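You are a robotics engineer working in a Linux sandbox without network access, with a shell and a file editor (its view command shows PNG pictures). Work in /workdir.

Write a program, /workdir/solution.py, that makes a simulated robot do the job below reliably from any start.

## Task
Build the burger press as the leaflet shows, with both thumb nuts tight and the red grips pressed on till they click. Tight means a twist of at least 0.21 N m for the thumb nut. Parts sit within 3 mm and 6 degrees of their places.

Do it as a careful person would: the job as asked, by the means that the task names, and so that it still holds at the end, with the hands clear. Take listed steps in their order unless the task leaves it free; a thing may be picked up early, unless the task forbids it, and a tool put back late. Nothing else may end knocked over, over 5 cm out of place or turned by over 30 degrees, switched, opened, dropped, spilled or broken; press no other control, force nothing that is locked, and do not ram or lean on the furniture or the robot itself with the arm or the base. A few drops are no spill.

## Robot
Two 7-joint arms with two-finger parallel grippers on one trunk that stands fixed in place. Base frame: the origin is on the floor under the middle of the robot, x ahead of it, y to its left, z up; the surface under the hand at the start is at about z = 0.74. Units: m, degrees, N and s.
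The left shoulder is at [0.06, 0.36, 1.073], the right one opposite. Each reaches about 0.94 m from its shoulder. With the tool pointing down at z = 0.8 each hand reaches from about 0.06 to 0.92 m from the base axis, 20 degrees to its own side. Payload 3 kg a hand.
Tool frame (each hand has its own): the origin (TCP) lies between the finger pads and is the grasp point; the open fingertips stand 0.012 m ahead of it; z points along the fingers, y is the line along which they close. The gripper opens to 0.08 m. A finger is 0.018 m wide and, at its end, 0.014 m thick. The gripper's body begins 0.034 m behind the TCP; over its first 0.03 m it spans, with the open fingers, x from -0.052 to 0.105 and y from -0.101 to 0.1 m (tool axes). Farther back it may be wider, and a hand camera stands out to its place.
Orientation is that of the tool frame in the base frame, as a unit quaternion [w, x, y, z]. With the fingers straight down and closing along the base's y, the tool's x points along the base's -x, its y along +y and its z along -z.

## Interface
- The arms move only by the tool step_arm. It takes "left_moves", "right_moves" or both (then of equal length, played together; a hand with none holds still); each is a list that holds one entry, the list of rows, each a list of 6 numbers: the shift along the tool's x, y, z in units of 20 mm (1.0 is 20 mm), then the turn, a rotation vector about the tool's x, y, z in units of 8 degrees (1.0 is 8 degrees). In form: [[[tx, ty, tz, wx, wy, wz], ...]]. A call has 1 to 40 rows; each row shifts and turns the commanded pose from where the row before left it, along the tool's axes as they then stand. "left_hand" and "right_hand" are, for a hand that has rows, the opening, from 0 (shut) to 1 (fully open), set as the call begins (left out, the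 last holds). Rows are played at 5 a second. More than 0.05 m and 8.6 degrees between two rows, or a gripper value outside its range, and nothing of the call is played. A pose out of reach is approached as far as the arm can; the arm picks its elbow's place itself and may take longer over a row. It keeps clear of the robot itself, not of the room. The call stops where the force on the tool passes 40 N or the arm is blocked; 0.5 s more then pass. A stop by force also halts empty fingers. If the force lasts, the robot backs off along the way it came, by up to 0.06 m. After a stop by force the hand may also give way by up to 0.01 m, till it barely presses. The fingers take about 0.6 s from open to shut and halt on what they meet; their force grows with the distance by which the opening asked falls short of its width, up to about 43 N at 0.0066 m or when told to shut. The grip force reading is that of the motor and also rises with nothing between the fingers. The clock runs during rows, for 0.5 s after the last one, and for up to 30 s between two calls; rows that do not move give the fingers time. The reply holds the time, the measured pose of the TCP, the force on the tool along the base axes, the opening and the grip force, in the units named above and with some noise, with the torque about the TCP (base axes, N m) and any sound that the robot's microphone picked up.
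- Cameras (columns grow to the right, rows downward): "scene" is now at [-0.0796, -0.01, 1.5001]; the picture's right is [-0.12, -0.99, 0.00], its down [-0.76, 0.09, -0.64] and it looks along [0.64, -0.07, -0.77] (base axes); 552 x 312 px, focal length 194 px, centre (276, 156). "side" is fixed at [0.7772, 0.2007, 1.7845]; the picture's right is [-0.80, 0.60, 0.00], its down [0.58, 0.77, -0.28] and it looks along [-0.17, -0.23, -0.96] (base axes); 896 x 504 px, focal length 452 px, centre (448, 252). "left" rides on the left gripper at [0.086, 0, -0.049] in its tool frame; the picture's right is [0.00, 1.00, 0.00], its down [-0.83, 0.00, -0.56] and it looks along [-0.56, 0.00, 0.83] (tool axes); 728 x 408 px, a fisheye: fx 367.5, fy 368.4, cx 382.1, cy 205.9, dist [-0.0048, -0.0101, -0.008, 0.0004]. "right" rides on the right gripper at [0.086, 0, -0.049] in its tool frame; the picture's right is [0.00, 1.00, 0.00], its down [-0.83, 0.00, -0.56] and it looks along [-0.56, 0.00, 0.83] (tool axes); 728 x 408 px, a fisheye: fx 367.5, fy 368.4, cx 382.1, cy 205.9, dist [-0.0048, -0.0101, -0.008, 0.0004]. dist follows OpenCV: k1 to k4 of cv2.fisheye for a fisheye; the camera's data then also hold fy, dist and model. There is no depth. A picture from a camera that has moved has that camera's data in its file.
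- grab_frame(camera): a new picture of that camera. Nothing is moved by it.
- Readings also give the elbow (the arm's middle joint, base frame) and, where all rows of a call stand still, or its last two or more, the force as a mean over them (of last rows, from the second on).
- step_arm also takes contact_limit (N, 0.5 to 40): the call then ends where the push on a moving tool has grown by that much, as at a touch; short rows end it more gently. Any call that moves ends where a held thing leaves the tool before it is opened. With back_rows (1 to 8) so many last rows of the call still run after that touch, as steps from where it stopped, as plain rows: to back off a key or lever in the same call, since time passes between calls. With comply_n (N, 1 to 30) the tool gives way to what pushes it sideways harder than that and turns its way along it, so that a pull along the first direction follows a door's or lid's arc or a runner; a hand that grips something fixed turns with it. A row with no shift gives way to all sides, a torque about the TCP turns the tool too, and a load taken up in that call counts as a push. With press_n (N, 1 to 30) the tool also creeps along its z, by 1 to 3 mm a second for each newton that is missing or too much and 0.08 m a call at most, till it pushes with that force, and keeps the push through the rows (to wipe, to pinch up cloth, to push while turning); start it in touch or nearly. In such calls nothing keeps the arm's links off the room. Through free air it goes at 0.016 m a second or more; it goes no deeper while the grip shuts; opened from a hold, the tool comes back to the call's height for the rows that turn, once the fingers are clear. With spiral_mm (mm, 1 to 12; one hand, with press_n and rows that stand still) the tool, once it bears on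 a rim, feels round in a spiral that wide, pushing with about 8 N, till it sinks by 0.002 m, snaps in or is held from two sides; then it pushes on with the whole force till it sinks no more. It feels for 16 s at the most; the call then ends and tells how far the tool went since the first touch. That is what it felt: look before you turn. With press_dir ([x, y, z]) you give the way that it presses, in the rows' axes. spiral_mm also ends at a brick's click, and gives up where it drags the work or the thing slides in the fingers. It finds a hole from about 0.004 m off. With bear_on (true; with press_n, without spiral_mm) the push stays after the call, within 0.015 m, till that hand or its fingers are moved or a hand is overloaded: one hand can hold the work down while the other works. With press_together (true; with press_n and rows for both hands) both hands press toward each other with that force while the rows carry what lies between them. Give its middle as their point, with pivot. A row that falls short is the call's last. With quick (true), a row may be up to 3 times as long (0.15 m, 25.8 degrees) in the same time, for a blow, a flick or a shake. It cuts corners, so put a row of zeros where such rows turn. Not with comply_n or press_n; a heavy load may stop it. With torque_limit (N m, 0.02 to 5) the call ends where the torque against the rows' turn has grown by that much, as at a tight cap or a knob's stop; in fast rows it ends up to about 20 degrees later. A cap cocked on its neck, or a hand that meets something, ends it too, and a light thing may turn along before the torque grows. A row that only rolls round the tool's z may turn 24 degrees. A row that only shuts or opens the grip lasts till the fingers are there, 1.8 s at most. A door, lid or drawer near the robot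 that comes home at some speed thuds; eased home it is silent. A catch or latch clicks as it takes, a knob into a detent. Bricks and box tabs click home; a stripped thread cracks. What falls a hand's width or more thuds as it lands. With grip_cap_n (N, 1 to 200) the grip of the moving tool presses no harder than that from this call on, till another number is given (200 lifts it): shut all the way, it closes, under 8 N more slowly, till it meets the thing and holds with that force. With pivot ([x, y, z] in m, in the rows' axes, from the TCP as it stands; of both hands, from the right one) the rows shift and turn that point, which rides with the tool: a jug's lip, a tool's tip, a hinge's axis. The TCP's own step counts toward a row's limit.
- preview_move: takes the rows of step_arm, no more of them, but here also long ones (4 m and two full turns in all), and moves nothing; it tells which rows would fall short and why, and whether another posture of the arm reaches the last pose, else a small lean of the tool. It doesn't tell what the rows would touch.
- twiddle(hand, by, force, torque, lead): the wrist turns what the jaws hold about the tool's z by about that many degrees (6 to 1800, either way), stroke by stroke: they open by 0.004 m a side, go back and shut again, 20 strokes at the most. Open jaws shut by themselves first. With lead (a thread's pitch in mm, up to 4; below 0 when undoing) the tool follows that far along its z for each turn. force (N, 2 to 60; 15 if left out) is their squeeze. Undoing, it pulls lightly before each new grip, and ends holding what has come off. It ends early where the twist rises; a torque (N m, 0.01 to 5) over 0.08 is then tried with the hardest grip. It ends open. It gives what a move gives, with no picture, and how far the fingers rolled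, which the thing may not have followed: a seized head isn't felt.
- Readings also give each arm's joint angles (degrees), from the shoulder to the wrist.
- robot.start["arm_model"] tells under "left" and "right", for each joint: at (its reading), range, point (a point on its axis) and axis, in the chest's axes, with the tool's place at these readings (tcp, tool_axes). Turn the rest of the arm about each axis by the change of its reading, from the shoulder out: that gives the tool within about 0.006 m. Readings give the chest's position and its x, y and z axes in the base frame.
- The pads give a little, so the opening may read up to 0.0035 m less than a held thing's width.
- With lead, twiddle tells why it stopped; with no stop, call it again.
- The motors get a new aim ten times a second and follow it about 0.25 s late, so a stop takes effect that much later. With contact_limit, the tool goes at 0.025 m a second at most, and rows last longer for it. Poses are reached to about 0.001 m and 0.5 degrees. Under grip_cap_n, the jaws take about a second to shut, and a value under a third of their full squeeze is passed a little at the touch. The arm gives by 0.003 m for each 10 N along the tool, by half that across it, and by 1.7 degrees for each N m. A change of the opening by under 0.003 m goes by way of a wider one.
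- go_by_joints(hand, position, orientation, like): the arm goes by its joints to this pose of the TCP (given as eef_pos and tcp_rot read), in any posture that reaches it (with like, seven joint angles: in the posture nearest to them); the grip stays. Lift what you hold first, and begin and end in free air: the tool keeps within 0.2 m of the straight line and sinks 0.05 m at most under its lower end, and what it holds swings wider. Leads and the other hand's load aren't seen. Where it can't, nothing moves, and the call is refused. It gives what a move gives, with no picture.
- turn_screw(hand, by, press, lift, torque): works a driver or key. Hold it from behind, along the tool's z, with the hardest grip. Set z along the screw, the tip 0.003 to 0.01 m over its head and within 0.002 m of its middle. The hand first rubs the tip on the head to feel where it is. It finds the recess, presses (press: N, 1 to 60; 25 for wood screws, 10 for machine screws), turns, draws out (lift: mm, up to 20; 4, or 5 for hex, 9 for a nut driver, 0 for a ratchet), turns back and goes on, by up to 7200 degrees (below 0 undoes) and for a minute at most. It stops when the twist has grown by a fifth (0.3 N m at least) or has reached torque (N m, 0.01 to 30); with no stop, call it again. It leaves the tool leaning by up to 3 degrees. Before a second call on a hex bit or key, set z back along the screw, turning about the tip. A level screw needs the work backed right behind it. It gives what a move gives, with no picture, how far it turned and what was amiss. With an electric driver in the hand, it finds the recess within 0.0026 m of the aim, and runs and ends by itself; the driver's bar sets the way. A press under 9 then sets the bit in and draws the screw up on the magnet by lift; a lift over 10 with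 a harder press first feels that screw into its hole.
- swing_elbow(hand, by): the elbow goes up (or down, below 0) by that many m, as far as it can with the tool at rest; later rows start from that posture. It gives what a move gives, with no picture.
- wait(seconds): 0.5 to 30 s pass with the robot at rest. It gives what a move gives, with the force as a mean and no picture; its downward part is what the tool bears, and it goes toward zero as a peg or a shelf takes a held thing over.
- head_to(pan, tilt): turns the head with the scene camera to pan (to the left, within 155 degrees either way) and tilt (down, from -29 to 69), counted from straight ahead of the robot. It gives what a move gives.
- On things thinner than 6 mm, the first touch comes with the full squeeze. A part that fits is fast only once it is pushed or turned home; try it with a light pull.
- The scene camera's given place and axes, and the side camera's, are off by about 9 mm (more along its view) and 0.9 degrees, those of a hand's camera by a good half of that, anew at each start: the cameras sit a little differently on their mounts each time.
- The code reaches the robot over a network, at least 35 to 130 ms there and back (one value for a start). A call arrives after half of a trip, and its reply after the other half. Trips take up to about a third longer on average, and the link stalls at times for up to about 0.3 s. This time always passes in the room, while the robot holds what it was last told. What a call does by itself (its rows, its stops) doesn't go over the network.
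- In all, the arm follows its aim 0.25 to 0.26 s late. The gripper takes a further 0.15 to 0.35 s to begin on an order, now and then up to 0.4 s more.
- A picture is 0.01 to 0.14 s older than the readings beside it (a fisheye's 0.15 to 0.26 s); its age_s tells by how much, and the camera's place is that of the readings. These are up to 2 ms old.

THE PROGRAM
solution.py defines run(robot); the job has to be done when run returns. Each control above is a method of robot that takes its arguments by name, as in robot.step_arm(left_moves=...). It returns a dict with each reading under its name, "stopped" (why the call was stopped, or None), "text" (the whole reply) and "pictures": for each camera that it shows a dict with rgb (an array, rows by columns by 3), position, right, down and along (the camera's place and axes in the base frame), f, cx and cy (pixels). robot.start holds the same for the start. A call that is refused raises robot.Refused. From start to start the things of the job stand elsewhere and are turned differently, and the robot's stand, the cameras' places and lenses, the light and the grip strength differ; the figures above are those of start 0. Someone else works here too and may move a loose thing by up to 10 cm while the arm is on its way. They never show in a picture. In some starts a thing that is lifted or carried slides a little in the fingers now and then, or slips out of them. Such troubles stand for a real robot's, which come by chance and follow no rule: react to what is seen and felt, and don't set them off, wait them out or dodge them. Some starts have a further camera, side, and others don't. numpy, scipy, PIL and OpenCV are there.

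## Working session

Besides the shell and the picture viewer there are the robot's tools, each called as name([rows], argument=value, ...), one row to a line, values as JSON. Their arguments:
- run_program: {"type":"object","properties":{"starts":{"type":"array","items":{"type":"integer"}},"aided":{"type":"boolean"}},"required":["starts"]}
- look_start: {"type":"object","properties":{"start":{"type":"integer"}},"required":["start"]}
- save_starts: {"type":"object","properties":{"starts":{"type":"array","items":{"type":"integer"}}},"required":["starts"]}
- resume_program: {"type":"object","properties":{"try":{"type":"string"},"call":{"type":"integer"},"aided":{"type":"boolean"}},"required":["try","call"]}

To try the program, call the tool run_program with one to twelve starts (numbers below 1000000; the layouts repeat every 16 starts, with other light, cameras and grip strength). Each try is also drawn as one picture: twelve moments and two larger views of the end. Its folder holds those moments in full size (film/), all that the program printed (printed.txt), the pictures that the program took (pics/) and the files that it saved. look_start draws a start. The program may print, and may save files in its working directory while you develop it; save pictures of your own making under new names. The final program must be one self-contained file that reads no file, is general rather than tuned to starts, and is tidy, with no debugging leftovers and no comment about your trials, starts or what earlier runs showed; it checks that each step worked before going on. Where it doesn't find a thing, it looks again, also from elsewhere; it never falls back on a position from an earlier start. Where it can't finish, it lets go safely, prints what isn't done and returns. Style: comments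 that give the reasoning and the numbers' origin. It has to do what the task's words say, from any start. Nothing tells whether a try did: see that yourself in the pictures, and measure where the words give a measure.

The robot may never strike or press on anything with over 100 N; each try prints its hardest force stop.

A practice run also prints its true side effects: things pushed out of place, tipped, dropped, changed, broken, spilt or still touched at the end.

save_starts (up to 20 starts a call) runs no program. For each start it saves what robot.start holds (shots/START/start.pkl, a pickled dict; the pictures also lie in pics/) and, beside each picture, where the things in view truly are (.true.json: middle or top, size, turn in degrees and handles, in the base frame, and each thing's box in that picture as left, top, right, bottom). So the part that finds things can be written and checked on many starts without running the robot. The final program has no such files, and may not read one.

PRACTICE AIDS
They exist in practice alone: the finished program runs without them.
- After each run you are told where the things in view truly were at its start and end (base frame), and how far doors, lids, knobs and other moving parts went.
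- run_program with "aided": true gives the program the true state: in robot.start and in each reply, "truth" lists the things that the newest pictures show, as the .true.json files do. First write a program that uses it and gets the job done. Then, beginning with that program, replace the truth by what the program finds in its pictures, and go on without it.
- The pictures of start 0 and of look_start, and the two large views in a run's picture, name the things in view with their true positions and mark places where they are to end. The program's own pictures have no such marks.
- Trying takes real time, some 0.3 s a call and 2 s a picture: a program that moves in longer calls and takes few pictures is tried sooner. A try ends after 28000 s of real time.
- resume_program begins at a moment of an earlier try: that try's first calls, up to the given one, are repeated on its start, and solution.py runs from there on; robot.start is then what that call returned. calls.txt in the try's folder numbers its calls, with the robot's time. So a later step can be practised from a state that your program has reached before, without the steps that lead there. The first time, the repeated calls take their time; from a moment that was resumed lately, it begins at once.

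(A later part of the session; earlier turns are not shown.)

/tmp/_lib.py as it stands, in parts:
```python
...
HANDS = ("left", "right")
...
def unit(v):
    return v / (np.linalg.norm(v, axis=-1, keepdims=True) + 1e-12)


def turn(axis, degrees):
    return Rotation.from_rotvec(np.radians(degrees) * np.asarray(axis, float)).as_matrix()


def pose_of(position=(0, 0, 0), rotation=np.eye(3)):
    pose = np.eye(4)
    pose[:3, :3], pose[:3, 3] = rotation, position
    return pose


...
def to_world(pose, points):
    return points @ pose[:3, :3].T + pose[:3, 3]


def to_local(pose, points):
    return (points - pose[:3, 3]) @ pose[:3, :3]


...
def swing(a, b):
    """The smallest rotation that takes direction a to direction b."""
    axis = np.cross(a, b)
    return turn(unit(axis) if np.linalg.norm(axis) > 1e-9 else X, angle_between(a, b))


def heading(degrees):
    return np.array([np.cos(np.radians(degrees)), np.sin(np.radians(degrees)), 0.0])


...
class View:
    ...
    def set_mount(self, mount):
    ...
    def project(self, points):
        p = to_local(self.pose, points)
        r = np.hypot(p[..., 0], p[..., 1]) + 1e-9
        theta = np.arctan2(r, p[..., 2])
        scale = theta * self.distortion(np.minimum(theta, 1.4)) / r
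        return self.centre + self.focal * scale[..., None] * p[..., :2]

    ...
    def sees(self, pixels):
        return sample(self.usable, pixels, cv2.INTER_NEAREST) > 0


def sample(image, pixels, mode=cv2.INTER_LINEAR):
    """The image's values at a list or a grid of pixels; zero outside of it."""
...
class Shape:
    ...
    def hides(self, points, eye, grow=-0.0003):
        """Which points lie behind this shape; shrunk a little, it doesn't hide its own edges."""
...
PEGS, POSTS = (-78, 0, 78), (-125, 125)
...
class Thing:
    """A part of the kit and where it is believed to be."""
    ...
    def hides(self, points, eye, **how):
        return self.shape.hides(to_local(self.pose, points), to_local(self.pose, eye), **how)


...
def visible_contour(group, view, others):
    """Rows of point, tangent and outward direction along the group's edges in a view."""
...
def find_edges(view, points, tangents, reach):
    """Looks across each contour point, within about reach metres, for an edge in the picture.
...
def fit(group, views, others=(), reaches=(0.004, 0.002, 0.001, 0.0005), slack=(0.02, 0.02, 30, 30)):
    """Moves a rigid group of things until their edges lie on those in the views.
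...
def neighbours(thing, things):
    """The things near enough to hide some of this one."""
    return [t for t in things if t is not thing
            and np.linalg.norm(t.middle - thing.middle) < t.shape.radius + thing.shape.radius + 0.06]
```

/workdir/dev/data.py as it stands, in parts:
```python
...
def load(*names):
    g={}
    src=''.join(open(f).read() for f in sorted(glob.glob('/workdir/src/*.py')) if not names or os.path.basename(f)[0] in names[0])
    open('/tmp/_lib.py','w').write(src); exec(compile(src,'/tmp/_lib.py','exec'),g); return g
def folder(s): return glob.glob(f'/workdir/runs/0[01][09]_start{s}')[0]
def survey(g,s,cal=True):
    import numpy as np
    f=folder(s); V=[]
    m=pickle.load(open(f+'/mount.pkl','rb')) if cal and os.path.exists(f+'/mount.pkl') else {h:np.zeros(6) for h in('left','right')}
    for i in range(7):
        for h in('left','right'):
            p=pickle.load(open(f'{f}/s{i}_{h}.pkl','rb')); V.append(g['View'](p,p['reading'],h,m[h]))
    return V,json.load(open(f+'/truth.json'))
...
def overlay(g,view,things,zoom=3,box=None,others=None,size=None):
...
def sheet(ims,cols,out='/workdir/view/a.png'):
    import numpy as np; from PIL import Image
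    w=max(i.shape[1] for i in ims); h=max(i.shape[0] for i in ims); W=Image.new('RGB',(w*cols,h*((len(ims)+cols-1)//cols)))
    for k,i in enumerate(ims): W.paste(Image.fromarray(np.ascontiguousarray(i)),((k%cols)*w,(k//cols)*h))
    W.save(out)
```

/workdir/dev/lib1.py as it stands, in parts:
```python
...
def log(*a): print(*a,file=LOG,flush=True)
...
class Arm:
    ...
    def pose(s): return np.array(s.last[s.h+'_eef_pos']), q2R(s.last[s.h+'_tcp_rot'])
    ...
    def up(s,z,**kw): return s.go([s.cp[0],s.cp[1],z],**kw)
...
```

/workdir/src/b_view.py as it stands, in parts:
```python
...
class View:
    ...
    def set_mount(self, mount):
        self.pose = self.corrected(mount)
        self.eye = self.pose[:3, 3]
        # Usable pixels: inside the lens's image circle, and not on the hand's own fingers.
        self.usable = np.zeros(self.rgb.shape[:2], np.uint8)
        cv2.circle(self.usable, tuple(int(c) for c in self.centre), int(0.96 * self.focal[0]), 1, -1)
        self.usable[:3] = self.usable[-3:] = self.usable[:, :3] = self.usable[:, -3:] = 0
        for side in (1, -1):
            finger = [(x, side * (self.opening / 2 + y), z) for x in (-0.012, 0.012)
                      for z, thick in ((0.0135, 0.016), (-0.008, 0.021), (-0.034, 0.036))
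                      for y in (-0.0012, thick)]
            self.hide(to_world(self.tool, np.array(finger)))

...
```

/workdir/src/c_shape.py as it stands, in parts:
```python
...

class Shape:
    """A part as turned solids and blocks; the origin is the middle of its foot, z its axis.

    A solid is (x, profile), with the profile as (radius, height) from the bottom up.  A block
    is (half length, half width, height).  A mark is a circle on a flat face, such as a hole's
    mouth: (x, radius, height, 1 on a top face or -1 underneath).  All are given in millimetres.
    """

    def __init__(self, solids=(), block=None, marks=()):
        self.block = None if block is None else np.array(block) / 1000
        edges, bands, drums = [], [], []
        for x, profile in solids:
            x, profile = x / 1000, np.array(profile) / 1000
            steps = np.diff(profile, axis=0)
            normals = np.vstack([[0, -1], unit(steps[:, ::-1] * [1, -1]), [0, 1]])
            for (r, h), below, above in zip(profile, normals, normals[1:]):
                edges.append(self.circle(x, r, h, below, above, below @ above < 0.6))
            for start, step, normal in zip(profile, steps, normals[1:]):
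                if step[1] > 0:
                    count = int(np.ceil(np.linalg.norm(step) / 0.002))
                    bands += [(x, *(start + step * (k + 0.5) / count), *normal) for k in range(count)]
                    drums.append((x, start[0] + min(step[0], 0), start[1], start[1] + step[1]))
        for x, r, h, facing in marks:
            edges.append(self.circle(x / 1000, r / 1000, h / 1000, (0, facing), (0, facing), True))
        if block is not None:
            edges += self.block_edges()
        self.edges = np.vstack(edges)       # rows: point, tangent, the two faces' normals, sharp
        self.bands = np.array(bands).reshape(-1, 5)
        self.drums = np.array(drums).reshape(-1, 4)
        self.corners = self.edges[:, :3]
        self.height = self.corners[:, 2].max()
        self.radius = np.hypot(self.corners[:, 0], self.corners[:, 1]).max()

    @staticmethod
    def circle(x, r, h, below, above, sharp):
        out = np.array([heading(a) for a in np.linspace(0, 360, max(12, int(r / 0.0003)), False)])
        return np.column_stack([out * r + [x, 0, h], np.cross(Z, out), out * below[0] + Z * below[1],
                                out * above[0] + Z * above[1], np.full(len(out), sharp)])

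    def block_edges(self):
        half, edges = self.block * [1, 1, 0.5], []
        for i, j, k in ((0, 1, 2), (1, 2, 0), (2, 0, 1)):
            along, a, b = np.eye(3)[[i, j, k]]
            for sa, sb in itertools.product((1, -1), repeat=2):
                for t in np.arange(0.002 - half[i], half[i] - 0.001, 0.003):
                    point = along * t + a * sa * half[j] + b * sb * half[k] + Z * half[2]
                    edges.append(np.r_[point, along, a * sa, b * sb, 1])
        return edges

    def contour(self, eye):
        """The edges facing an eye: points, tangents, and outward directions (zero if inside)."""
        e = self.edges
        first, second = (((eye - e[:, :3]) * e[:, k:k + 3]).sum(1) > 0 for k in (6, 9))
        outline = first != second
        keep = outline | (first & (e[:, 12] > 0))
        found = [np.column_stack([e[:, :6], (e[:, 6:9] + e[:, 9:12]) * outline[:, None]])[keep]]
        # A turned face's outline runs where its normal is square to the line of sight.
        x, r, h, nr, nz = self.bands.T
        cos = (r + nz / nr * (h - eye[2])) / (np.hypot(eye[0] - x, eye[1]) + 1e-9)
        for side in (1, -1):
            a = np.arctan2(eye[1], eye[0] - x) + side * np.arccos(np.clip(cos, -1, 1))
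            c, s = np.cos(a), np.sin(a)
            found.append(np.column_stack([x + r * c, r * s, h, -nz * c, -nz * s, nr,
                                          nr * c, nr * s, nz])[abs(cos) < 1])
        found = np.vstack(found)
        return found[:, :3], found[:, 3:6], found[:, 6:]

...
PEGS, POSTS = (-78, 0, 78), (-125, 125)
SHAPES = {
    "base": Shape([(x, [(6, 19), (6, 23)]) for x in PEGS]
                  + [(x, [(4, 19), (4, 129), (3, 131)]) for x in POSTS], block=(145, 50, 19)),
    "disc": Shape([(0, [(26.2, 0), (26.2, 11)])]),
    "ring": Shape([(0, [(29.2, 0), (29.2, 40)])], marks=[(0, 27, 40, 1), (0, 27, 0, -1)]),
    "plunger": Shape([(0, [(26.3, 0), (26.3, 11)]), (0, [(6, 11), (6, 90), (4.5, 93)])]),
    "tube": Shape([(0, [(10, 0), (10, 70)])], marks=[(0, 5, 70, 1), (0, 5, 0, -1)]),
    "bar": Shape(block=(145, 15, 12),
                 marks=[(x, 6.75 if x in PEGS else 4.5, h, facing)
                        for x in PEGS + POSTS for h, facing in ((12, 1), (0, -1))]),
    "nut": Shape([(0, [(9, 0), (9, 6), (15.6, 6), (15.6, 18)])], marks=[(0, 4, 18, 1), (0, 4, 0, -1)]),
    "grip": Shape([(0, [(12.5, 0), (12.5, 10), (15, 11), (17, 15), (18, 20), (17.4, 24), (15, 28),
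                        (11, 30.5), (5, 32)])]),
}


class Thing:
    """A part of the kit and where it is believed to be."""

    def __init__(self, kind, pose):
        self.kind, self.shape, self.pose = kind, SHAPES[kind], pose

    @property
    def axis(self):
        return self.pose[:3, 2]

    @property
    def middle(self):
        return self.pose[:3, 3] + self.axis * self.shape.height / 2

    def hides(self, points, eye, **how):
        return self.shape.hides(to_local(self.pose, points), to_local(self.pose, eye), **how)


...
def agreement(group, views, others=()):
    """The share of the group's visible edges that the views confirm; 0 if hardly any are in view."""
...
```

```bash
cd /workdir/dev; cat > t4.py <<'E'
from data import *
import collections
globals().update(load()); g=globals(); np.set_printoptions(suppress=True)
acc=collections.defaultdict(list)
for s in range(16,32):
    V,T=survey(g,s); m,th=pickle.load(open(folder(s)+'/fit.pkl','rb'))
    for v in V: v.set_mount(m[v.hand])
    things=[Thing(*a) for a in th]; T=[t for t in T if t['tilt']<4]
    for t,tr in zip(things,T):
        if tr['tilt']>0: continue
        z=0.75 if tr['foot_top_z'][0]>.745 else 0.74
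        t.pose=pose_of([*t.pose[:2,3],z],swing(t.axis,Z)@t.pose[:3,:3]); fit([t],V,neighbours(t,things),reaches=(.001,.0005),slack=(.02,1e-6,.001,10))
        for v in V:
            if np.linalg.norm(v.eye-t.middle)>.42: continue
            c=visible_contour([t],v,neighbours(t,things))
            if len(c)<6: continue
            ac,off,st,sc=find_edges(v,c[:,:3],c[:,3:6],float(sys.argv[1]))
            L=to_local(t.pose,c[:,:3])*1e3; A=ac@t.pose[:3,:3]; Tn=c[:,3:6]@t.pose[:3,:3]
            for p,a,tn,o,w in zip(L,A,Tn,off,st):
                if w<.4 or abs(o)>.003: continue
                x0=0
                if t.kind in('base','bar'):
                    x0=min(PEGS+POSTS,key=lambda x:abs(x-p[0]))
                    if np.hypot(p[0]-x0,p[1])>8:
                        ax=np.argmax(abs(tn)); 
                        if ax==2: continue
                        acc[t.kind,'edge'+'yx'[ax],round(p[2])].append((a[1-ax]*np.sign(p[1-ax]),a[2],o*1e3)); continue
                q=p[:2]-[x0,0]; r=np.linalg.norm(q)
                key=(t.kind,f'rim{abs(x0)} r{r:.1f}',round(p[2],1)) if abs(tn[2])<1e-6 else (t.kind,f'band{abs(x0)}',int(p[2]//(3 if t.kind=='grip' else 50)))
                acc[key].append((a[:2]@q/r,a[2],o*1e3))
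for k in sorted(acc):
    a=np.array(acc[k])
    if len(a)<60: continue
    x=least_squares(lambda x:np.r_[a[:,:2]@x-a[:,2],x*.5],[0,0],loss='cauchy',f_scale=.5).x
    print(k,len(a),'dr %.2f dh %.2f'%tuple(x),'mad %.2f'%np.median(abs(a[:,:2]@x-a[:,2])))
E
python3 t4.py 0.0012
```

```text
('bar', 'edgex', 0) 72 dr -0.26 dh -2.08 mad 0.21
('bar', 'edgex', 12) 302 dr 0.02 dh -0.10 mad 0.17
('bar', 'edgey', 0) 1534 dr -0.02 dh 0.43 mad 0.12
('bar', 'edgey', 12) 3650 dr 0.09 dh -0.38 mad 0.15
('bar', 'rim0 r6.7', np.float64(12.0)) 191 dr -0.26 dh -0.40 mad 0.31
('bar', 'rim0 r6.8', np.float64(12.0)) 215 dr -0.27 dh -0.19 mad 0.25
('bar', 'rim125 r4.5', np.float64(12.0)) 519 dr -0.50 dh 0.24 mad 0.26
('bar', 'rim78 r6.7', np.float64(12.0)) 299 dr -0.25 dh -0.40 mad 0.25
('bar', 'rim78 r6.8', np.float64(12.0)) 380 dr -0.25 dh -0.36 mad 0.28
('base', 'band0', 0) 171 dr 0.42 dh 0.00 mad 0.21
('base', 'band125', 0) 2317 dr -0.15 dh 0.00 mad 0.14
('base', 'band125', 1) 3421 dr -0.17 dh 0.00 mad 0.15
('base', 'band125', 2) 1723 dr -0.13 dh 0.36 mad 0.23
('base', 'band78', 0) 314 dr 0.45 dh 0.00 mad 0.20
('base', 'edgex', 0) 232 dr -2.17 dh -6.72 mad 0.68
('base', 'edgex', 19) 2134 dr -1.36 dh -0.76 mad 0.31
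('base', 'edgey', 0) 980 dr -1.82 dh -0.12 mad 0.61
('base', 'edgey', 19) 6890 dr -1.49 dh -1.12 mad 0.33
('base', 'rim0 r6.0', np.float64(19.0)) 429 dr 0.17 dh 0.03 mad 0.20
('base', 'rim0 r6.0', np.float64(23.0)) 795 dr 0.58 dh -0.53 mad 0.39
('base', 'rim125 r3.0', np.float64(131.0)) 572 dr -0.08 dh 0.32 mad 0.35
('base', 'rim125 r4.0', np.float64(19.0)) 500 dr -0.47 dh 0.21 mad 0.23
('base', 'rim125 r4.0', np.float64(129.0)) 171 dr -0.19 dh 0.11 mad 0.36
('base', 'rim78 r6.0', np.float64(19.0)) 773 dr 0.16 dh -0.06 mad 0.20
('base', 'rim78 r6.0', np.float64(23.0)) 1476 dr 0.49 dh -0.26 mad 0.42
('disc', 'band0', 0) 1077 dr -0.52 dh 0.00 mad 0.36
('disc', 'rim0 r26.2', np.float64(0.0)) 3285 dr -0.19 dh -0.23 mad 0.34
('disc', 'rim0 r26.2', np.float64(11.0)) 7837 dr -0.35 dh -0.70 mad 0.28
('grip', 'band0', 3) 71 dr 0.54 dh -0.22 mad 0.81
('grip', 'band0', 4) 140 dr 0.50 dh -0.21 mad 0.60
('grip', 'band0', 5) 313 dr 0.18 dh -0.03 mad 0.17
('grip', 'band0', 6) 332 dr 0.16 dh 0.26 mad 0.18
('grip', 'band0', 7) 348 dr 0.23 dh 0.03 mad 0.16
('grip', 'band0', 8) 149 dr 0.47 dh 0.24 mad 0.20
('grip', 'band0', 9) 73 dr 0.43 dh 0.23 mad 0.18
('grip', 'rim0 r12.5', np.float64(0.0)) 1027 dr 0.26 dh 0.70 mad 0.23
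('grip', 'rim0 r15.0', np.float64(11.0)) 379 dr 2.68 dh 5.27 mad 0.27
('grip', 'rim0 r15.0', np.float64(28.0)) 379 dr 0.54 dh -0.07 mad 0.23
('grip', 'rim0 r17.0', np.float64(15.0)) 987 dr -0.04 dh -1.00 mad 0.25
('grip', 'rim0 r17.4', np.float64(24.0)) 1663 dr 0.19 dh 0.50 mad 0.19
('grip', 'rim0 r18.0', np.float64(20.0)) 1702 dr -0.09 dh 0.43 mad 0.20
('plunger', 'band0', 0) 4639 dr -0.13 dh 0.00 mad 0.16
('plunger', 'band0', 1) 3510 dr -0.15 dh -0.33 mad 0.15
('plunger', 'rim0 r26.3', np.float64(0.0)) 2699 dr -0.99 dh -0.32 mad 0.53
('plunger', 'rim0 r26.3', np.float64(11.0)) 7826 dr -0.00 dh 1.37 mad 0.23
('plunger', 'rim0 r4.5', np.float64(93.0)) 1278 dr -0.52 dh -0.16 mad 0.54
('plunger', 'rim0 r6.0', np.float64(11.0)) 931 dr -0.20 dh 2.16 mad 0.22
('plunger', 'rim0 r6.0', np.float64(90.0)) 463 dr 0.10 dh -1.33 mad 0.46
('ring', 'band0', 0) 3195 dr 0.18 dh 0.00 mad 0.36
('ring', 'rim0 r27.0', np.float64(40.0)) 9011 dr -0.05 dh -0.28 mad 0.21
('ring', 'rim0 r29.2', np.float64(0.0)) 3461 dr 0.29 dh 0.30 mad 0.20
('ring', 'rim0 r29.2', np.float64(40.0)) 9509 dr 0.55 dh -0.27 mad 0.28
('tube', 'band0', 0) 3050 dr -0.04 dh 0.00 mad 0.18
('tube', 'band0', 1) 1189 dr -0.18 dh 0.00 mad 0.23
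('tube', 'rim0 r10.0', np.float64(0.0)) 931 dr -0.37 dh 0.16 mad 0.26
('tube', 'rim0 r10.0', np.float64(70.0)) 2047 dr -0.07 dh -0.05 mad 0.16
('tube', 'rim0 r5.0', np.float64(70.0)) 995 dr -0.67 dh -0.51 mad 0.22
```

```bash
cd /workdir; python3 - <<'E'
s=open('src/c_shape.py').read()
a=s.index('SHAPES = {'); b=s.index('class Thing')
s=s[:a]+'''SHAPES = {
    "base": Shape([(x, [(6.3, 18), (6.3, 22.5)]) for x in PEGS]
                  + [(x, [(3.9, 18), (3.9, 129), (2.9, 131)]) for x in POSTS], block=(143.6, 48.6, 18)),
    "disc": Shape([(0, [(26, 0), (26, 10.3)])]),
    "ring": Shape([(0, [(29.5, 0), (29.5, 40)])], marks=[(0, 27, 40, 1), (0, 27, 0, -1)]),
    "plunger": Shape([(0, [(26.3, 0), (26.3, 12.5), (5.9, 12.5), (5.9, 89), (4, 93)])]),
    "tube": Shape([(0, [(10, 0), (10, 70)])], marks=[(0, 4.5, 70, 1), (0, 4.5, 0, -1)]),
    "bar": Shape(block=(145, 15, 12),
                 marks=[(x, 6.5 if x in PEGS else 4.3, h, facing)
                        for x in PEGS + POSTS for h, facing in ((12, 1), (0, -1))]),
    "nut": Shape([(0, [(9, 0), (9, 6), (15.6, 6), (15.6, 18)])], marks=[(0, 4, 18, 1), (0, 4, 0, -1)]),
    "grip": Shape([(0, [(12.5, 0), (12.5, 10), (15.3, 10.5), (17.3, 15), (18, 20), (17.6, 24.3),
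                        (15.4, 28), (11, 30.7), (5, 32)])]),
}


'''+s[b:]
open('src/c_shape.py','w').write(s)
E
cat >> dev/data.py <<'E'
def old(g,f,h):
    import numpy as np
    M={'left':[.99,1.46,-1.28,-.39,.11,-.28],'right':[2.26,-2.94,1.81,.34,-.05,.58]}[h]; m=np.r_[np.array(M[:3])/1e3,np.radians(M[3:])]
    p=pickle.load(open('/workdir/runs/'+f+'.pkl','rb')); R=np.c_[p['right'],p['down'],p['along']]@g['CAMERA_ON_TOOL'][:3,:3].T
    return lambda w: g['View'](p,{h+'_eef_pos':p['position']-R@[.086,0,-.049],h+'_grip_width':w},h,m)
E
cd dev; cat > t5.py <<'E'
from data import *
globals().update(load()); g=globals(); np.set_printoptions(suppress=True)
V=[old(g,f'005_start1/cr{i}','right')(.08) for i in range(9)]
b=Thing('base',pose_of([.588,-.17,.75],turn(Z,-90))); fit([b],V,slack=(.02,1e-6,.001,10)); print(b.pose[:3,3],agreement([b],V))
ims=[]
for P in ([0.125,0,.02],[.078,0,.02],[.143,-.048,.01],[.143,.048,.01],[.125,0,.125],[0,0,.02]):
    P=to_world(b.pose,np.array([P]))
    vs=sorted([v for v in V if v.sees(v.project(P))[0]],key=lambda v:np.linalg.norm(v.eye-P[0]))
    for v in vs[:2]:
        u=v.project(P)[0]; r=.018*368/np.linalg.norm(v.eye-P[0]); ims.append(overlay(g,v,[b],box=(u[0]-r,u[1]-r,2*r,2*r),size=300))
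V=[old(g,f'005_start1/cl{i}','left')(.08) for i in range(9)]
d=Thing('disc',pose_of([.563,.03,.75])); fit([d],V,slack=(.02,1e-6,.001,10)); print(d.pose[:3,3],agreement([d],V))
ims+=[overlay(g,v,[d],size=300) for v in V[:9] if len(visible_contour([d],v,[]))>20][:6]
sheet(ims,6)
E
python3 t5.py; ls ../runs/007_start1/*.pkl | xargs -n1 basename | tr '\n' ' '; grep -E "shut|above" ../runs/007_start1/log.txt | cut -c1-50,95-150 | head -30
```

```text
[ 0.58800207 -0.16884893  0.75000002] 0.6081459597332132
[0.56268174 0.03053213 0.75      ] 0.7068678267369568
b_above.pkl b_after.pkl b_pre.pkl d0_above.pkl d0_after.pkl d0_pre.pkl d1_above.pkl d1_after.pkl d1_pre.pkl d2_above.pkl d2_after.pkl d2_pre.pkl n0_above.pkl n0_pre.pkl n0_touch.pkl n0_tw.pkl p0_above.pkl p0_after.pkl p0_pre.pkl p1_above.pkl p1_after.pkl p1_pre.pkl p2_above.pkl p2_after.pkl p2_pre.pkl r0_above.pkl r0_after.pkl r0_pre.pkl r1_above.pkl r1_after.pkl r1_pre.pkl r2_above.pkl r2_after.pkl r2_pre.pkl t0_above.pkl t0_after.pkl t0_pre.pkl t1_above.pkl t1_after.pkl t1_pre.pkl d0 shut 8.8 [0.5628 0.0297 0.7631] [-0.2 -0.2 -0.4 0.052 42.8 j7 -12.0 
d0 above 13.5 [ 0.5885 -0.2474  0.8025] [0.8 0.6 0 w 0.052 43.1 j7 -41.7 
d1 shut 29.4 [0.6526 0.0332 0.7631] [-0.4 -0.  -0.w 0.052 42.6 j7 38.1 
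d1 above 34.1 [ 0.5869 -0.1694  0.8016] [-0.8  0.6-0.02] w 0.052 42.8 j7 -32.1 
d2 shut 51.9 [0.5157 0.186  0.7632] [ 0.5  0.  -0. 0.0517 42.6 j7 27.1 
d2 above 56.6 [ 0.5875 -0.0926  0.8032] [-0.2 -0.6.0] w 0.0517 43.7 j7 -9.5 
r2 shut 72.8 [0.6243 0.2013 0.788 ] [-0.5  0.3 -0. w 0.0584 43.3 j7 19.5 
r2 above 77.4 [ 0.5889 -0.0919  0.8325] [1.2 0.1 0w 0.0584 42.5 j7 -10.4 
r1 shut 93.7 [0.7519 0.1345 0.788 ] [-0.1  0.3  0. w 0.0585 42.4 j7 20.4 
r1 above 98.3 [ 0.5879 -0.1693  0.8328] [0.2 0.7 0 0.0585 42.7 j7 -7.2 
r0 shut 119.2 [0.4667 0.0632 0.7774] [-0.2  0.1 -0 w 0.058 43.0 j7 -28.0 
r0 above 124.0 [ 0.588  -0.2483  0.8323] [ 0.3 -0. 0.01] w 0.058 43.0 j7 -41.2 
p0 shut 140.0 [ 0.6436 -0.4066  0.8359] [-0.2 -0.4.03] w 0.0111 42.8 j7 -3.2 
p0 above 143.7 [ 0.5879 -0.2485  0.9103] [ 0.2 -0..0] w 0.0111 42.6 j7 14.6 
p1 shut 159.8 [ 0.4703 -0.3413  0.8261] [-0.5 -0.2-0.01] w 0.0112 43.0 j7 3.7 
p1 above 165.1 [ 0.588  -0.17    0.9105] [0.3 0.  ] w 0.0112 43.8 j7 23.3 
p2 shut 182.0 [ 0.4699 -0.4829  0.8279] [ 0.7 -0.12] w 0.0115 42.7 j7 -70.4 
p2 above 188.6 [ 0.5895 -0.0923  0.9125] [ 1.8 -0..01] w 0.0115 42.5 j7 30.4 
t0 shut 206.3 [0.7243 0.0614 0.8176] [-0.5 -0.5 -0] w 0.0188 42.6 j7 36.0 
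t0 above 210.9 [ 0.5873 -0.2943  0.9607] [-0.4  0.01] w 0.0188 42.6 j7 -51.4 
t1 shut 233.9 [0.7802 0.2099 0.8187] [-0.  -0.1  0] w 0.0179 43.0 j7 13.2 
t1 above 238.2 [ 0.5879 -0.0456  0.9612] [ 0.2 -0.-0.02] w 0.0179 43.1 j7 -15.8 
b shut 261.7 [ 0.7682 -0.1705  0.7636] [ 0.  -0.4 1] w 0.0299 42.7 j7 -65.3 
b above 267.0 [ 0.5882 -0.1701  0.9028] [ 0.5 -0.10] w 0.0299 43.5 j7 -61.6 
n0 shut 284.9 [ 0.4724 -0.1578  0.7563] [-0.3  0.20.02] w 0.0308 43.1 j7 44.4 
tw 318.9 [ 0.5881 -0.2945  0.8934]  F [0.2, 0.6, -75.2 fingers rolled: 90.0 | strokes: 2 | stopped: the gr
```

View /workdir/view/a.png

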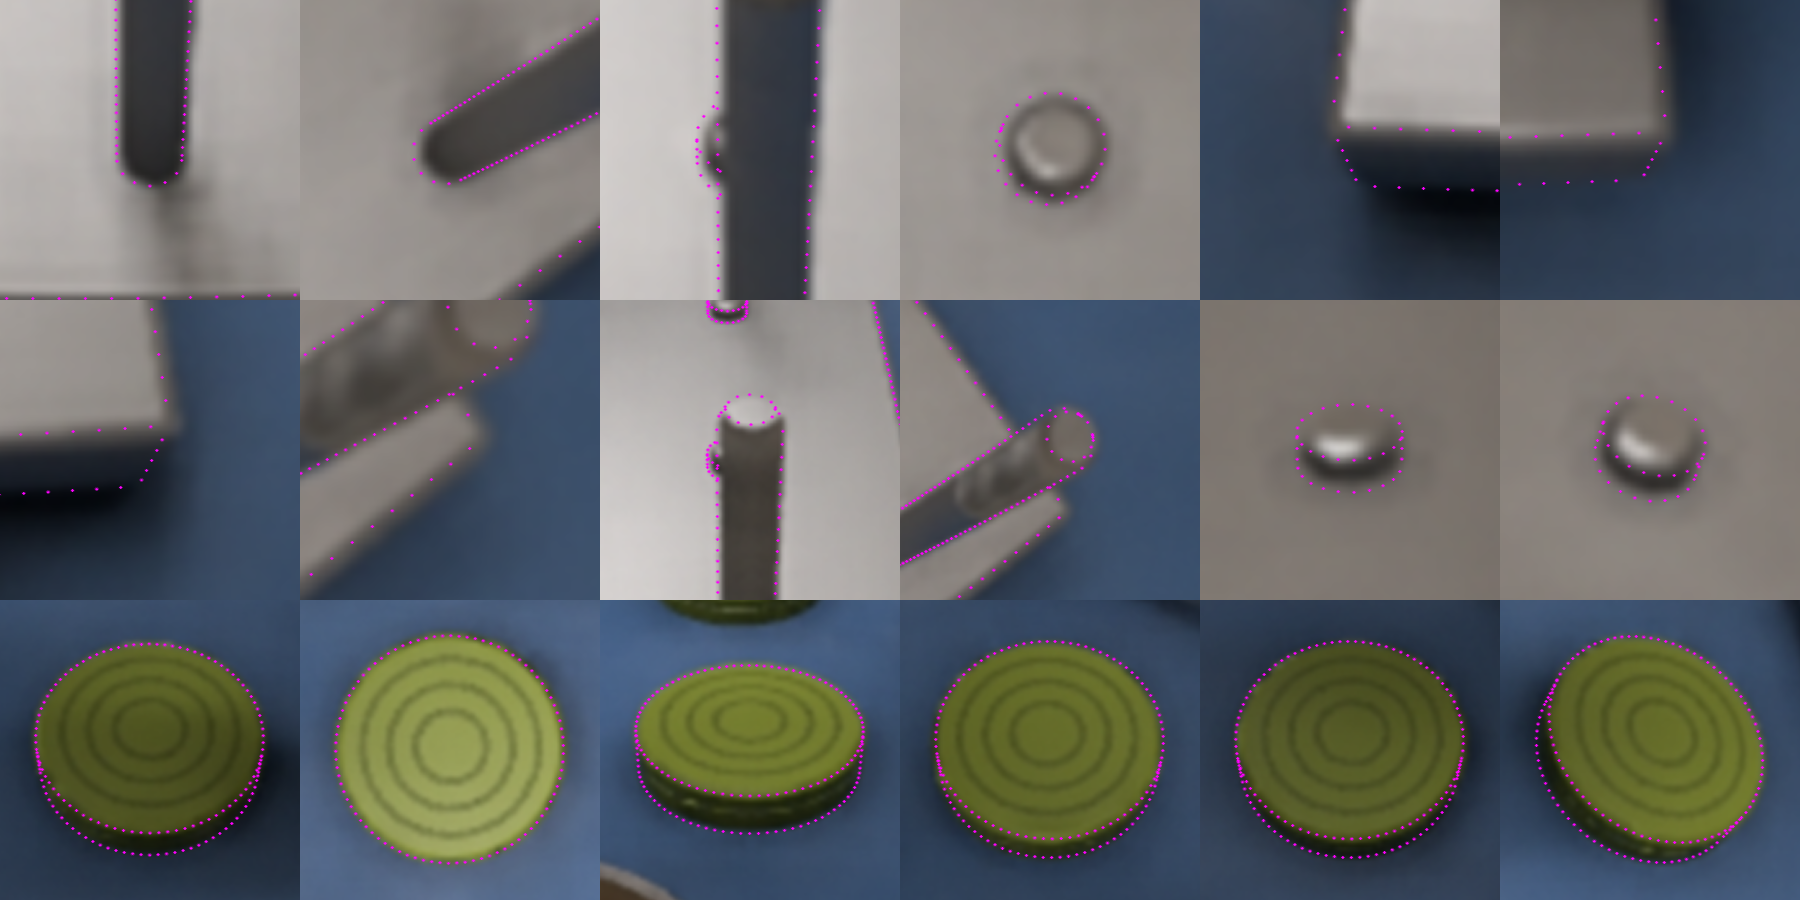

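```bash
cd /workdir; python3 - <<'E'
s=open('src/c_shape.py').read()
a=s.index('class Shape:'); b=s.index('    def contour(self, eye)')
s=s[:a]+'''class Shape:
    """A part as turned solids and a slab; the origin is the middle of its foot, z its axis.

    A solid is (x, profile), with the profile as (radius, height) from the bottom up.  A slab is
    (half length, profile), with half widths for radii.  A mark is a circle on a flat face, such
    as a hole's mouth: (x, radius, height, 1 on top or -1 underneath).  All are in millimetres.
    """

    def __init__(self, solids=(), slab=None, marks=()):
        edges, bands, drums, self.block = [], [], [], None
        for x, profile in solids:
            x, profile = x / 1000, np.array(profile) / 1000
            normals = self.normals(profile)
            for (r, h), below, above in zip(profile, normals, normals[1:]):
                edges.append(self.edge(*self.circle(x, r), h, below, above, below @ above < 0.6))
            for start, step, normal in zip(profile, np.diff(profile, axis=0), normals[1:]):
                if step[1] > 0:
                    count = int(np.ceil(np.linalg.norm(step) / 0.002))
                    bands += [(x, *(start + step * (k + 0.5) / count), *normal) for k in range(count)]
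                    drums.append((x, start[0] + min(step[0], 0), start[1], start[1] + step[1]))
        if slab is not None:
            length, profile = slab[0] / 1000, np.array(slab[1]) / 1000
            normals = self.normals(profile)
            self.block = np.r_[length, profile[1]]
            for (width, h), below, above in zip(profile, normals, normals[1:]):
                outline = self.rectangle(length + width - profile[0, 0], width)
                edges.append(self.edge(*outline, h, below, above, True))
        for x, r, h, facing in marks:
            edges.append(self.edge(*self.circle(x / 1000, r / 1000), h / 1000, (0, facing), (0, facing), True))
        self.edges = np.vstack(edges)       # rows: point, tangent, the two faces' normals, sharp
        self.bands = np.array(bands).reshape(-1, 5)
        self.drums = np.array(drums).reshape(-1, 4)
        self.corners = self.edges[:, :3]
        self.height = self.corners[:, 2].max()
        self.radius = np.hypot(self.corners[:, 0], self.corners[:, 1]).max()

    @staticmethod
    def normals(profile):
        return np.vstack([[0, -1], unit(np.diff(profile, axis=0)[:, ::-1] * [1, -1]), [0, 1]])

    @staticmethod
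    def circle(x, r):
        out = np.array([heading(a) for a in np.linspace(0, 360, max(12, int(r / 0.0003)), False)])
        return out * r + X * x, out

    @staticmethod
    def rectangle(length, width):
        sides = [(out * far + np.cross(Z, out) * t, out)
                 for out, far, half in ((X, length, width), (-X, length, width), (Y, width, length), (-Y, width, length))
                 for t in np.linspace(0.002 - half, half - 0.002, int(half / 0.0015))]
        return np.array(sides).transpose(1, 0, 2)

    @staticmethod
    def edge(points, out, h, below, above, sharp):
        return np.column_stack([points + Z * h, np.cross(Z, out), out * below[0] + Z * below[1],
                                out * above[0] + Z * above[1], np.full(len(out), sharp)])

'''+s[b:]
a=s.index('SHAPES = {'); b=s.index('    "disc"')
s=s[:a]+'''PEG, POST = [(6.2, 19), (6.2, 21.5), (4.5, 23.3)], [(3.9, 19), (3.9, 129.3), (2.8, 131)]
SHAPES = {
    "base": Shape([(x, PEG) for x in PEGS] + [(x, POST) for x in POSTS],
                  slab=(145, [(50, 1), (50, 17), (48.2, 19)])),
    "peg": Shape([(0, PEG)]),
    "post": Shape([(0, POST)]),
'''+s[b:]
s=s.replace('Shape(block=(145, 15, 12),','Shape(slab=(145, [(15, 0), (15, 12)]),')
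open('src/c_shape.py','w').write(s)
E
cd dev; cat > t6.py <<'E'
from data import *
globals().update(load()); g=globals(); np.set_printoptions(suppress=True)
ims=[]
for f,h,w,k,s in [('007_start1/d1_above','left',.052,'disc',.0131),('007_start1/r1_above','left',.0585,'ring',.038),('007_start1/p0_above','right',.0111,'plunger',.0859),('007_start1/t0_above','left',.0188,'tube',.0676),('007_start1/b_above','right',.03,'bar',.0136),('007_start1/n0_above','right',.0308,'nut',.0163),('008_start1/g_above','right',.0347,'grip',.026),('007_start1/d0_above','left',.052,'disc',.0131),('007_start1/r2_above','left',.0585,'ring',.038),('007_start1/p1_above','right',.0111,'plunger',.0861),('007_start1/t1_above','left',.0179,'tube',.0687)]:
    v=old(g,f,h)(w); t=Thing(k,v.tool@pose_of([0,0,s],turn(Y,180)))
    fit([t],[v],slack=(.003,.003,5,1)); L=np.linalg.inv(v.tool)@t.pose
    print(f,np.round((L[:3,3]-[0,0,s])*1e3,1),np.round(np.degrees(L[:2,2]),1),round(agreement([t],[v]),2))
    im=overlay(g,v,[t],zoom=1.3,box=(180,30,400,378)); im=im.copy()
    m=cv2.resize(v.usable[30:408,180:580],im.shape[1::-1])[::-1,::-1]; im[cv2.morphologyEx(m.copy(),cv2.MORPH_GRADIENT,np.ones((2,2)))>0]=(255,255,0); ims.append(im)
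sheet(ims[:8],4)
E
python3 t6.py
```

```text
007_start1/d1_above [-0.1 -0.3 -1. ] [ 4.2 -0.7] 0.36
007_start1/r1_above [-0.4 -0.2  0.8] [0.6 0.1] 0.56
007_start1/p0_above [-1.9  0.   1.1] [ 1.8 -0.4] 0.67
007_start1/t0_above [-0.9  0.8 -0.7] [ 0.5 -1.2] 0.34
007_start1/b_above [-0.9 -0.4 -0.5] [ 0.1 -0.3] 0.8
007_start1/n0_above [-1.9 -0.5 -0.1] [1.7 0.3] 0.65
008_start1/g_above [ 3.4 -0.2  0.9] [-3.1 -0.3] 0.54
007_start1/d0_above [-0.3 -0.3 -1. ] [ 4.1 -0.6] 0.36
007_start1/r2_above [-0.7 -0.2  0.9] [ 0.3 -0. ] 0.57
007_start1/p1_above [-0.9 -0.2  0.6] [ 0.5 -0.3] 0.69
007_start1/t1_above [ 0.8 -0.3  0.1] [1.4 0.1] 0.59
```

View /workdir/view/a.png

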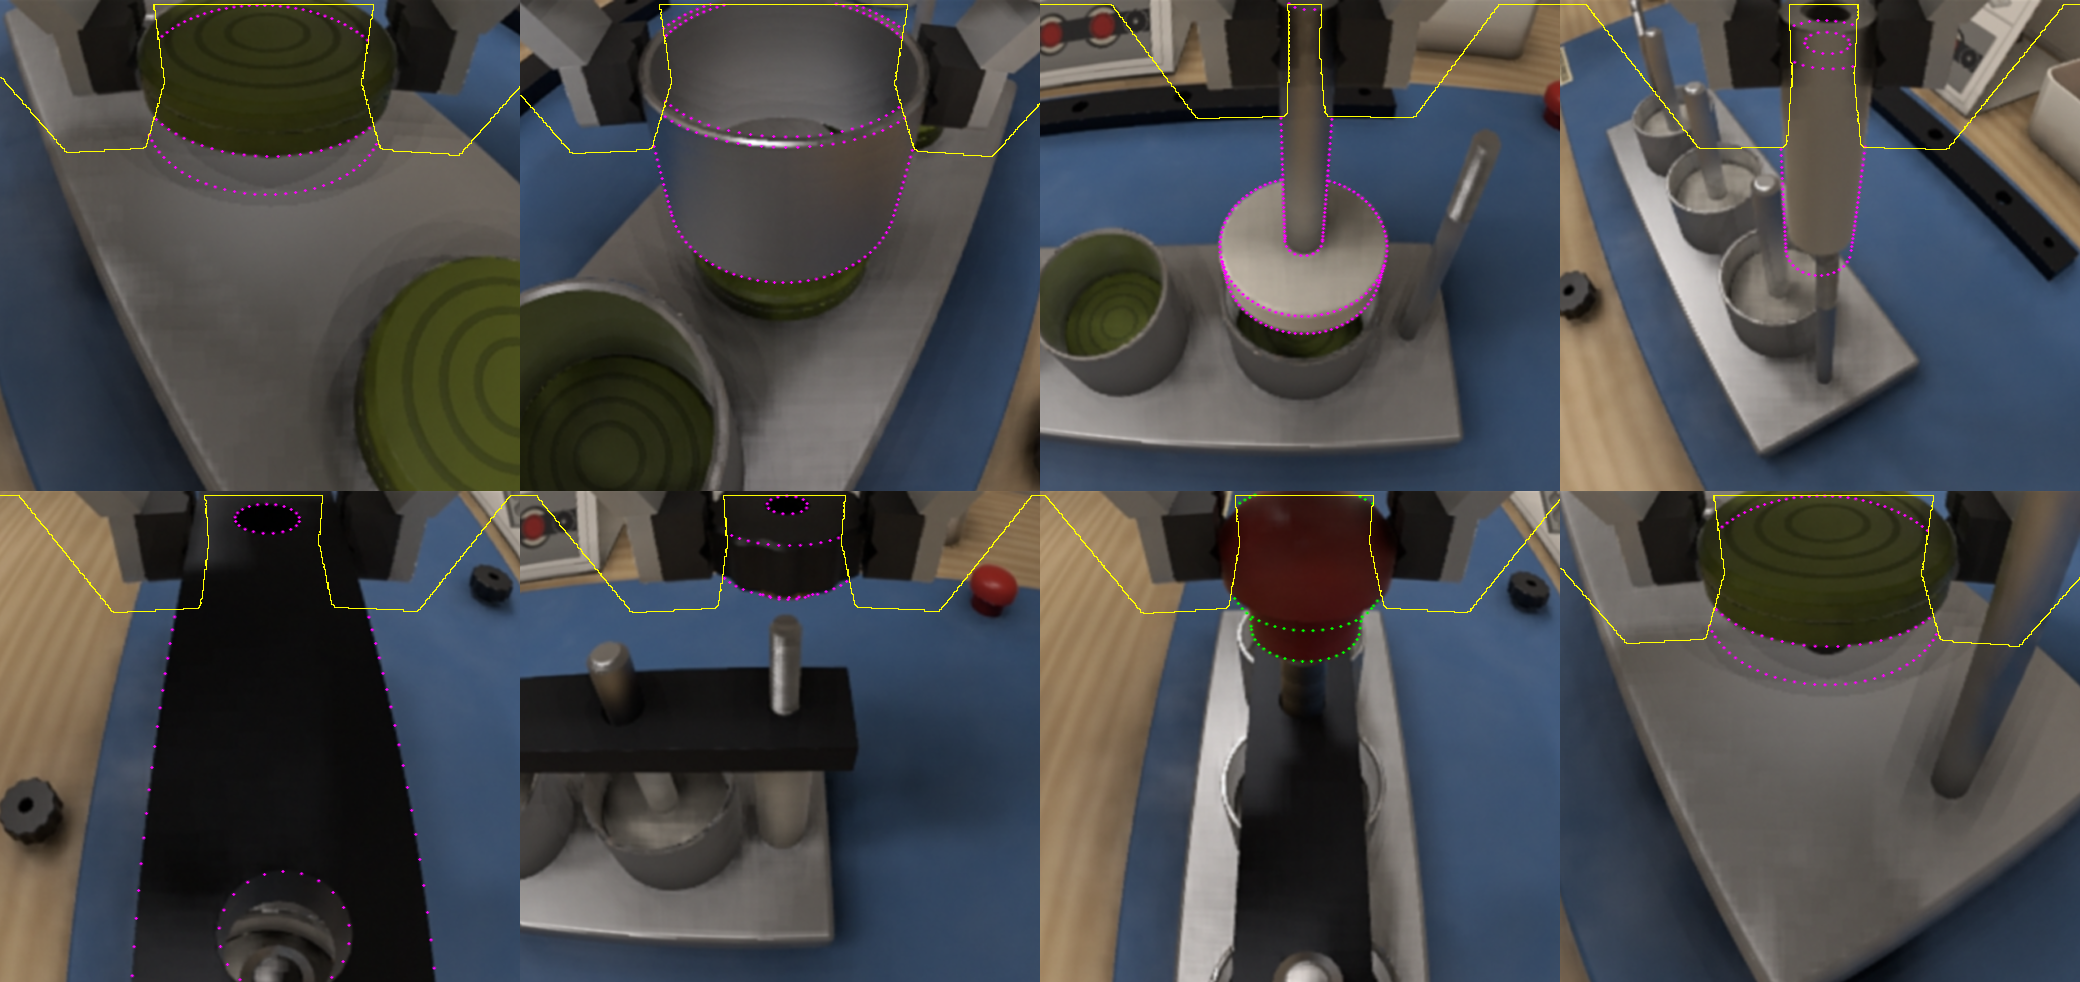

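```bash
cd /workdir/dev; sed -i "s/d1_above','left'/d1_above','right'/; s/d0_above','left'/d0_above','right'/; s/t0_above','left'/t0_above','right'/" t6.py; python3 t6.py | grep -E "d0|d1|t0"; python3 t3.py > /dev/null; cat > t7.py <<'E'
from data import *
globals().update(load()); g=globals(); np.set_printoptions(suppress=True)
ims=[]
for s in range(16,24):
    V,T=survey(g,s); m,th=pickle.load(open(folder(s)+'/fit.pkl','rb'))
    for v in V[12:14]:
        v.set_mount(m[v.hand]); row=[]
        for side in(-1,1):
            y,z=np.meshgrid(side*.049+np.arange(-.016,.016,.00015),np.arange(-.006,.018,.00015))
            P=np.stack([y*0+.009,y,z],-1); im=sample(v.rgb,v.project(to_world(v.tool,P)),cv2.INTER_CUBIC).copy()
            im=np.clip(im*1.6,0,255).astype(np.uint8)
            im[int(.018/.00015),::3]=(255,0,255); im[::3,int((.016-side*.009)/.00015)]=(255,0,255); im[::3,int((.016+side*.005)/.00015)]=(255,0,255); row.append(im)
        ims.append(np.hstack(row))
sheet(ims,4)
E
python3 t7.py
```

```text
007_start1/d1_above [ 0.1 -0.4 -0.4] [-0.3 -0.3] 0.55
007_start1/t0_above [-1.   0.7  0.3] [ 0. -1.] 0.58
007_start1/d0_above [-0.2 -0.4 -0.4] [-0.2  0. ] 0.57
```

View /workdir/view/a.png

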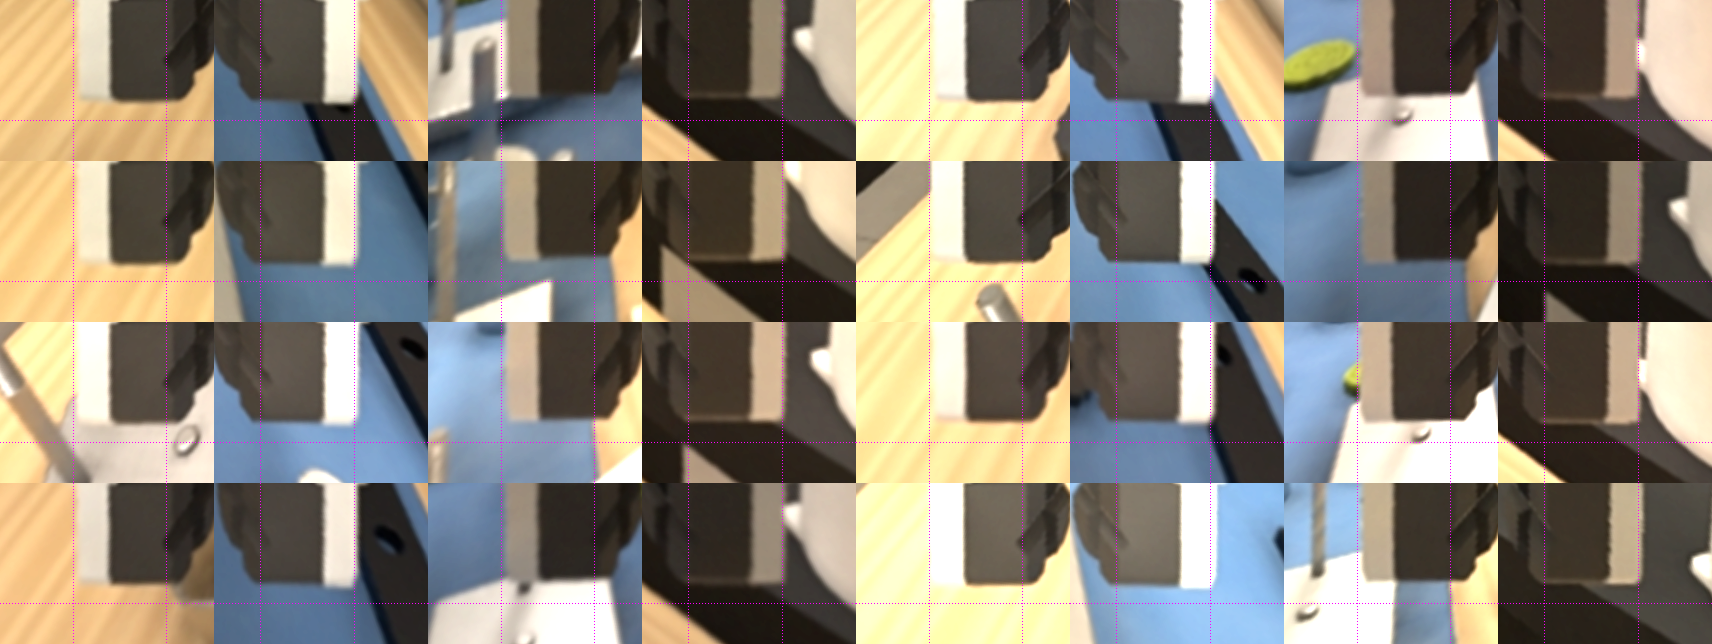

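```bash
cd /workdir; python3 - <<'E'
s=open('src/b_view.py').read()
s=s.replace('''for x in (-0.012, 0.012)
                      for z, thick in ((0.0135, 0.016), (-0.008, 0.021), (-0.034, 0.036))
                      for y in (-0.0012, thick)]''','''for x in (-0.011, 0.0095)
                      for z, thick in ((0.0097, 0.018), (-0.008, 0.021), (-0.034, 0.04))
                      for y in (-0.0005, thick)]''')
open('src/b_view.py','w').write(s)
E
cd dev; cat > t8.py <<'E'
from data import *
import collections
globals().update(load()); g=globals(); np.set_printoptions(suppress=True,linewidth=200)
def feat(c):
    c=np.log(c.astype(float)+6); return np.stack([c[...,0]-c[...,1],c[...,2]-c[...,1],c.mean(-1)],-1)
acc=collections.defaultdict(list); refs=[]
for s in range(16,32):
    V,T=survey(g,s); m,th=pickle.load(open(folder(s)+'/fit.pkl','rb')); pickle.dump(m,open(folder(s)+'/mount2.pkl','wb'))
    for v in V: v.set_mount(m[v.hand])
    things=[Thing(*a) for a in th]; bar=[t for t in things if t.kind=='bar'][0]
    rng=np.random.default_rng(0)
    for h in HANDS:
        P={'wood':np.c_[rng.uniform(.33,.45,300),rng.uniform(-.6,.4,300),np.full(300,.74)],'mat':np.c_[rng.uniform(.6,.78,300),rng.uniform(-.35,.1,300),np.full(300,.75)]}
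        for t in things:
            n=40; a=rng.uniform(0,6.3,n); r=rng.uniform(0,1,n)
            if t.kind=='disc': q=np.c_[.022*r*np.cos(a),.022*r*np.sin(a),np.full(n,.0103)]
            elif t.kind=='plunger': r=.012+.011*r; q=np.c_[r*np.cos(a),r*np.sin(a),np.full(n,.0125)]
            elif t.kind=='tube': q=np.c_[.003*np.cos(a),.003*np.sin(a),.01+.05*r]
            elif t.kind=='grip': q=np.c_[.012*r*np.cos(a),.012*r*np.sin(a),np.full(n,.021)]
            elif t.kind=='bar': q=np.c_[.14*np.cos(a),np.full(n,.01)*np.sign(np.sin(a)),np.full(n,.012)]
            elif t.kind=='base': q=np.c_[.135*np.cos(a),.04*r*np.sign(np.sin(a)),np.full(n,.019)]
            else: continue
            P[t.kind]=np.vstack([P.get(t.kind,np.zeros((0,3))),to_world(t.pose,q)])
        C={}
        for k,p in P.items():
            c=[]
            for v in V:
                if v.hand!=h: continue
                u=v.project(p); ok=v.sees(u)&(np.linalg.norm(p-v.eye,axis=1)<.5)
                for t in things:
                    if t.kind!=k or k in('plunger','base'): ok&=~t.hides(p,v.eye,grow=.001 if t.kind!=k else -.0003)
                c.append(feat(sample(v.rgb,u))[ok])
            C[k]=np.vstack(c)
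        w=np.median(C['wood'],0); refs.append(np.r_[w,np.median(C['mat'],0)-w])
        for k in C: acc[k].append(C[k]-w)
refs=np.array(refs); print(np.round(refs.mean(0),2),np.round(refs.min(0),2),np.round(refs.max(0),2))
im=np.zeros((700,1400,3),np.uint8); col=dict(wood=(255,160,60),mat=(60,120,255),disc=(0,255,0),plunger=(255,255,255),tube=(255,255,150),grip=(255,0,0),bar=(255,0,255),base=(0,255,255))
for k in acc:
    a=np.vstack(acc[k]); print(k,*[np.round(np.percentile(a[:,i],[2,10,50,90,98]),2) for i in range(3)])
    a=a[np.random.permutation(len(a))[:3000]]
    for x,y,o in((0,1,0),(1,2,700)):
        im[np.clip(350-a[:,y]*(250 if y==1 else 150),0,699).astype(int),o+np.clip(300+a[:,x]*280,0,699).astype(int)]=col[k]
sheet([cv2.dilate(im,np.ones((2,2)))],1)
E
python3 t8.py
```

```text
[ 0.19 -0.33  4.96 -0.42  0.54 -0.39] [ 0.12 -0.41  4.77 -0.45  0.51 -0.52] [ 0.23 -0.25  5.18 -0.39  0.56 -0.29]
wood [-0.02 -0.02  0.    0.02  0.03] [-0.04 -0.03  0.    0.03  0.05] [-0.29 -0.15  0.    0.12  0.19]
mat [-0.47 -0.45 -0.42 -0.37 -0.31] [0.46 0.51 0.54 0.57 0.58] [-0.9  -0.63 -0.39 -0.23 -0.17]
base [-0.17 -0.16 -0.13 -0.12 -0.11] [0.22 0.23 0.25 0.27 0.28] [-0.3  -0.15  0.09  0.4   0.53]
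disc [-0.25 -0.24 -0.23 -0.21 -0.2 ] [-0.73 -0.69 -0.57 -0.35 -0.25] [-0.64 -0.5  -0.36 -0.19 -0.08]
plunger [-0.14 -0.13 -0.12 -0.1  -0.1 ] [0.16 0.17 0.19 0.2  0.22] [-0.14  0.03  0.24  0.37  0.44]
bar [-0.19 -0.17 -0.14 -0.12 -0.09] [0.23 0.25 0.29 0.32 0.33] [-1.65 -1.53 -1.31 -0.98 -0.81]
tube [-0.17 -0.15 -0.12 -0.07 -0.04] [0.08 0.14 0.21 0.26 0.28] [-0.56 -0.43 -0.2   0.09  0.37]
grip [0.32 0.42 0.77 1.   1.04] [0.06 0.09 0.16 0.22 0.23] [-1.07 -0.9  -0.59 -0.18 -0.01]
```

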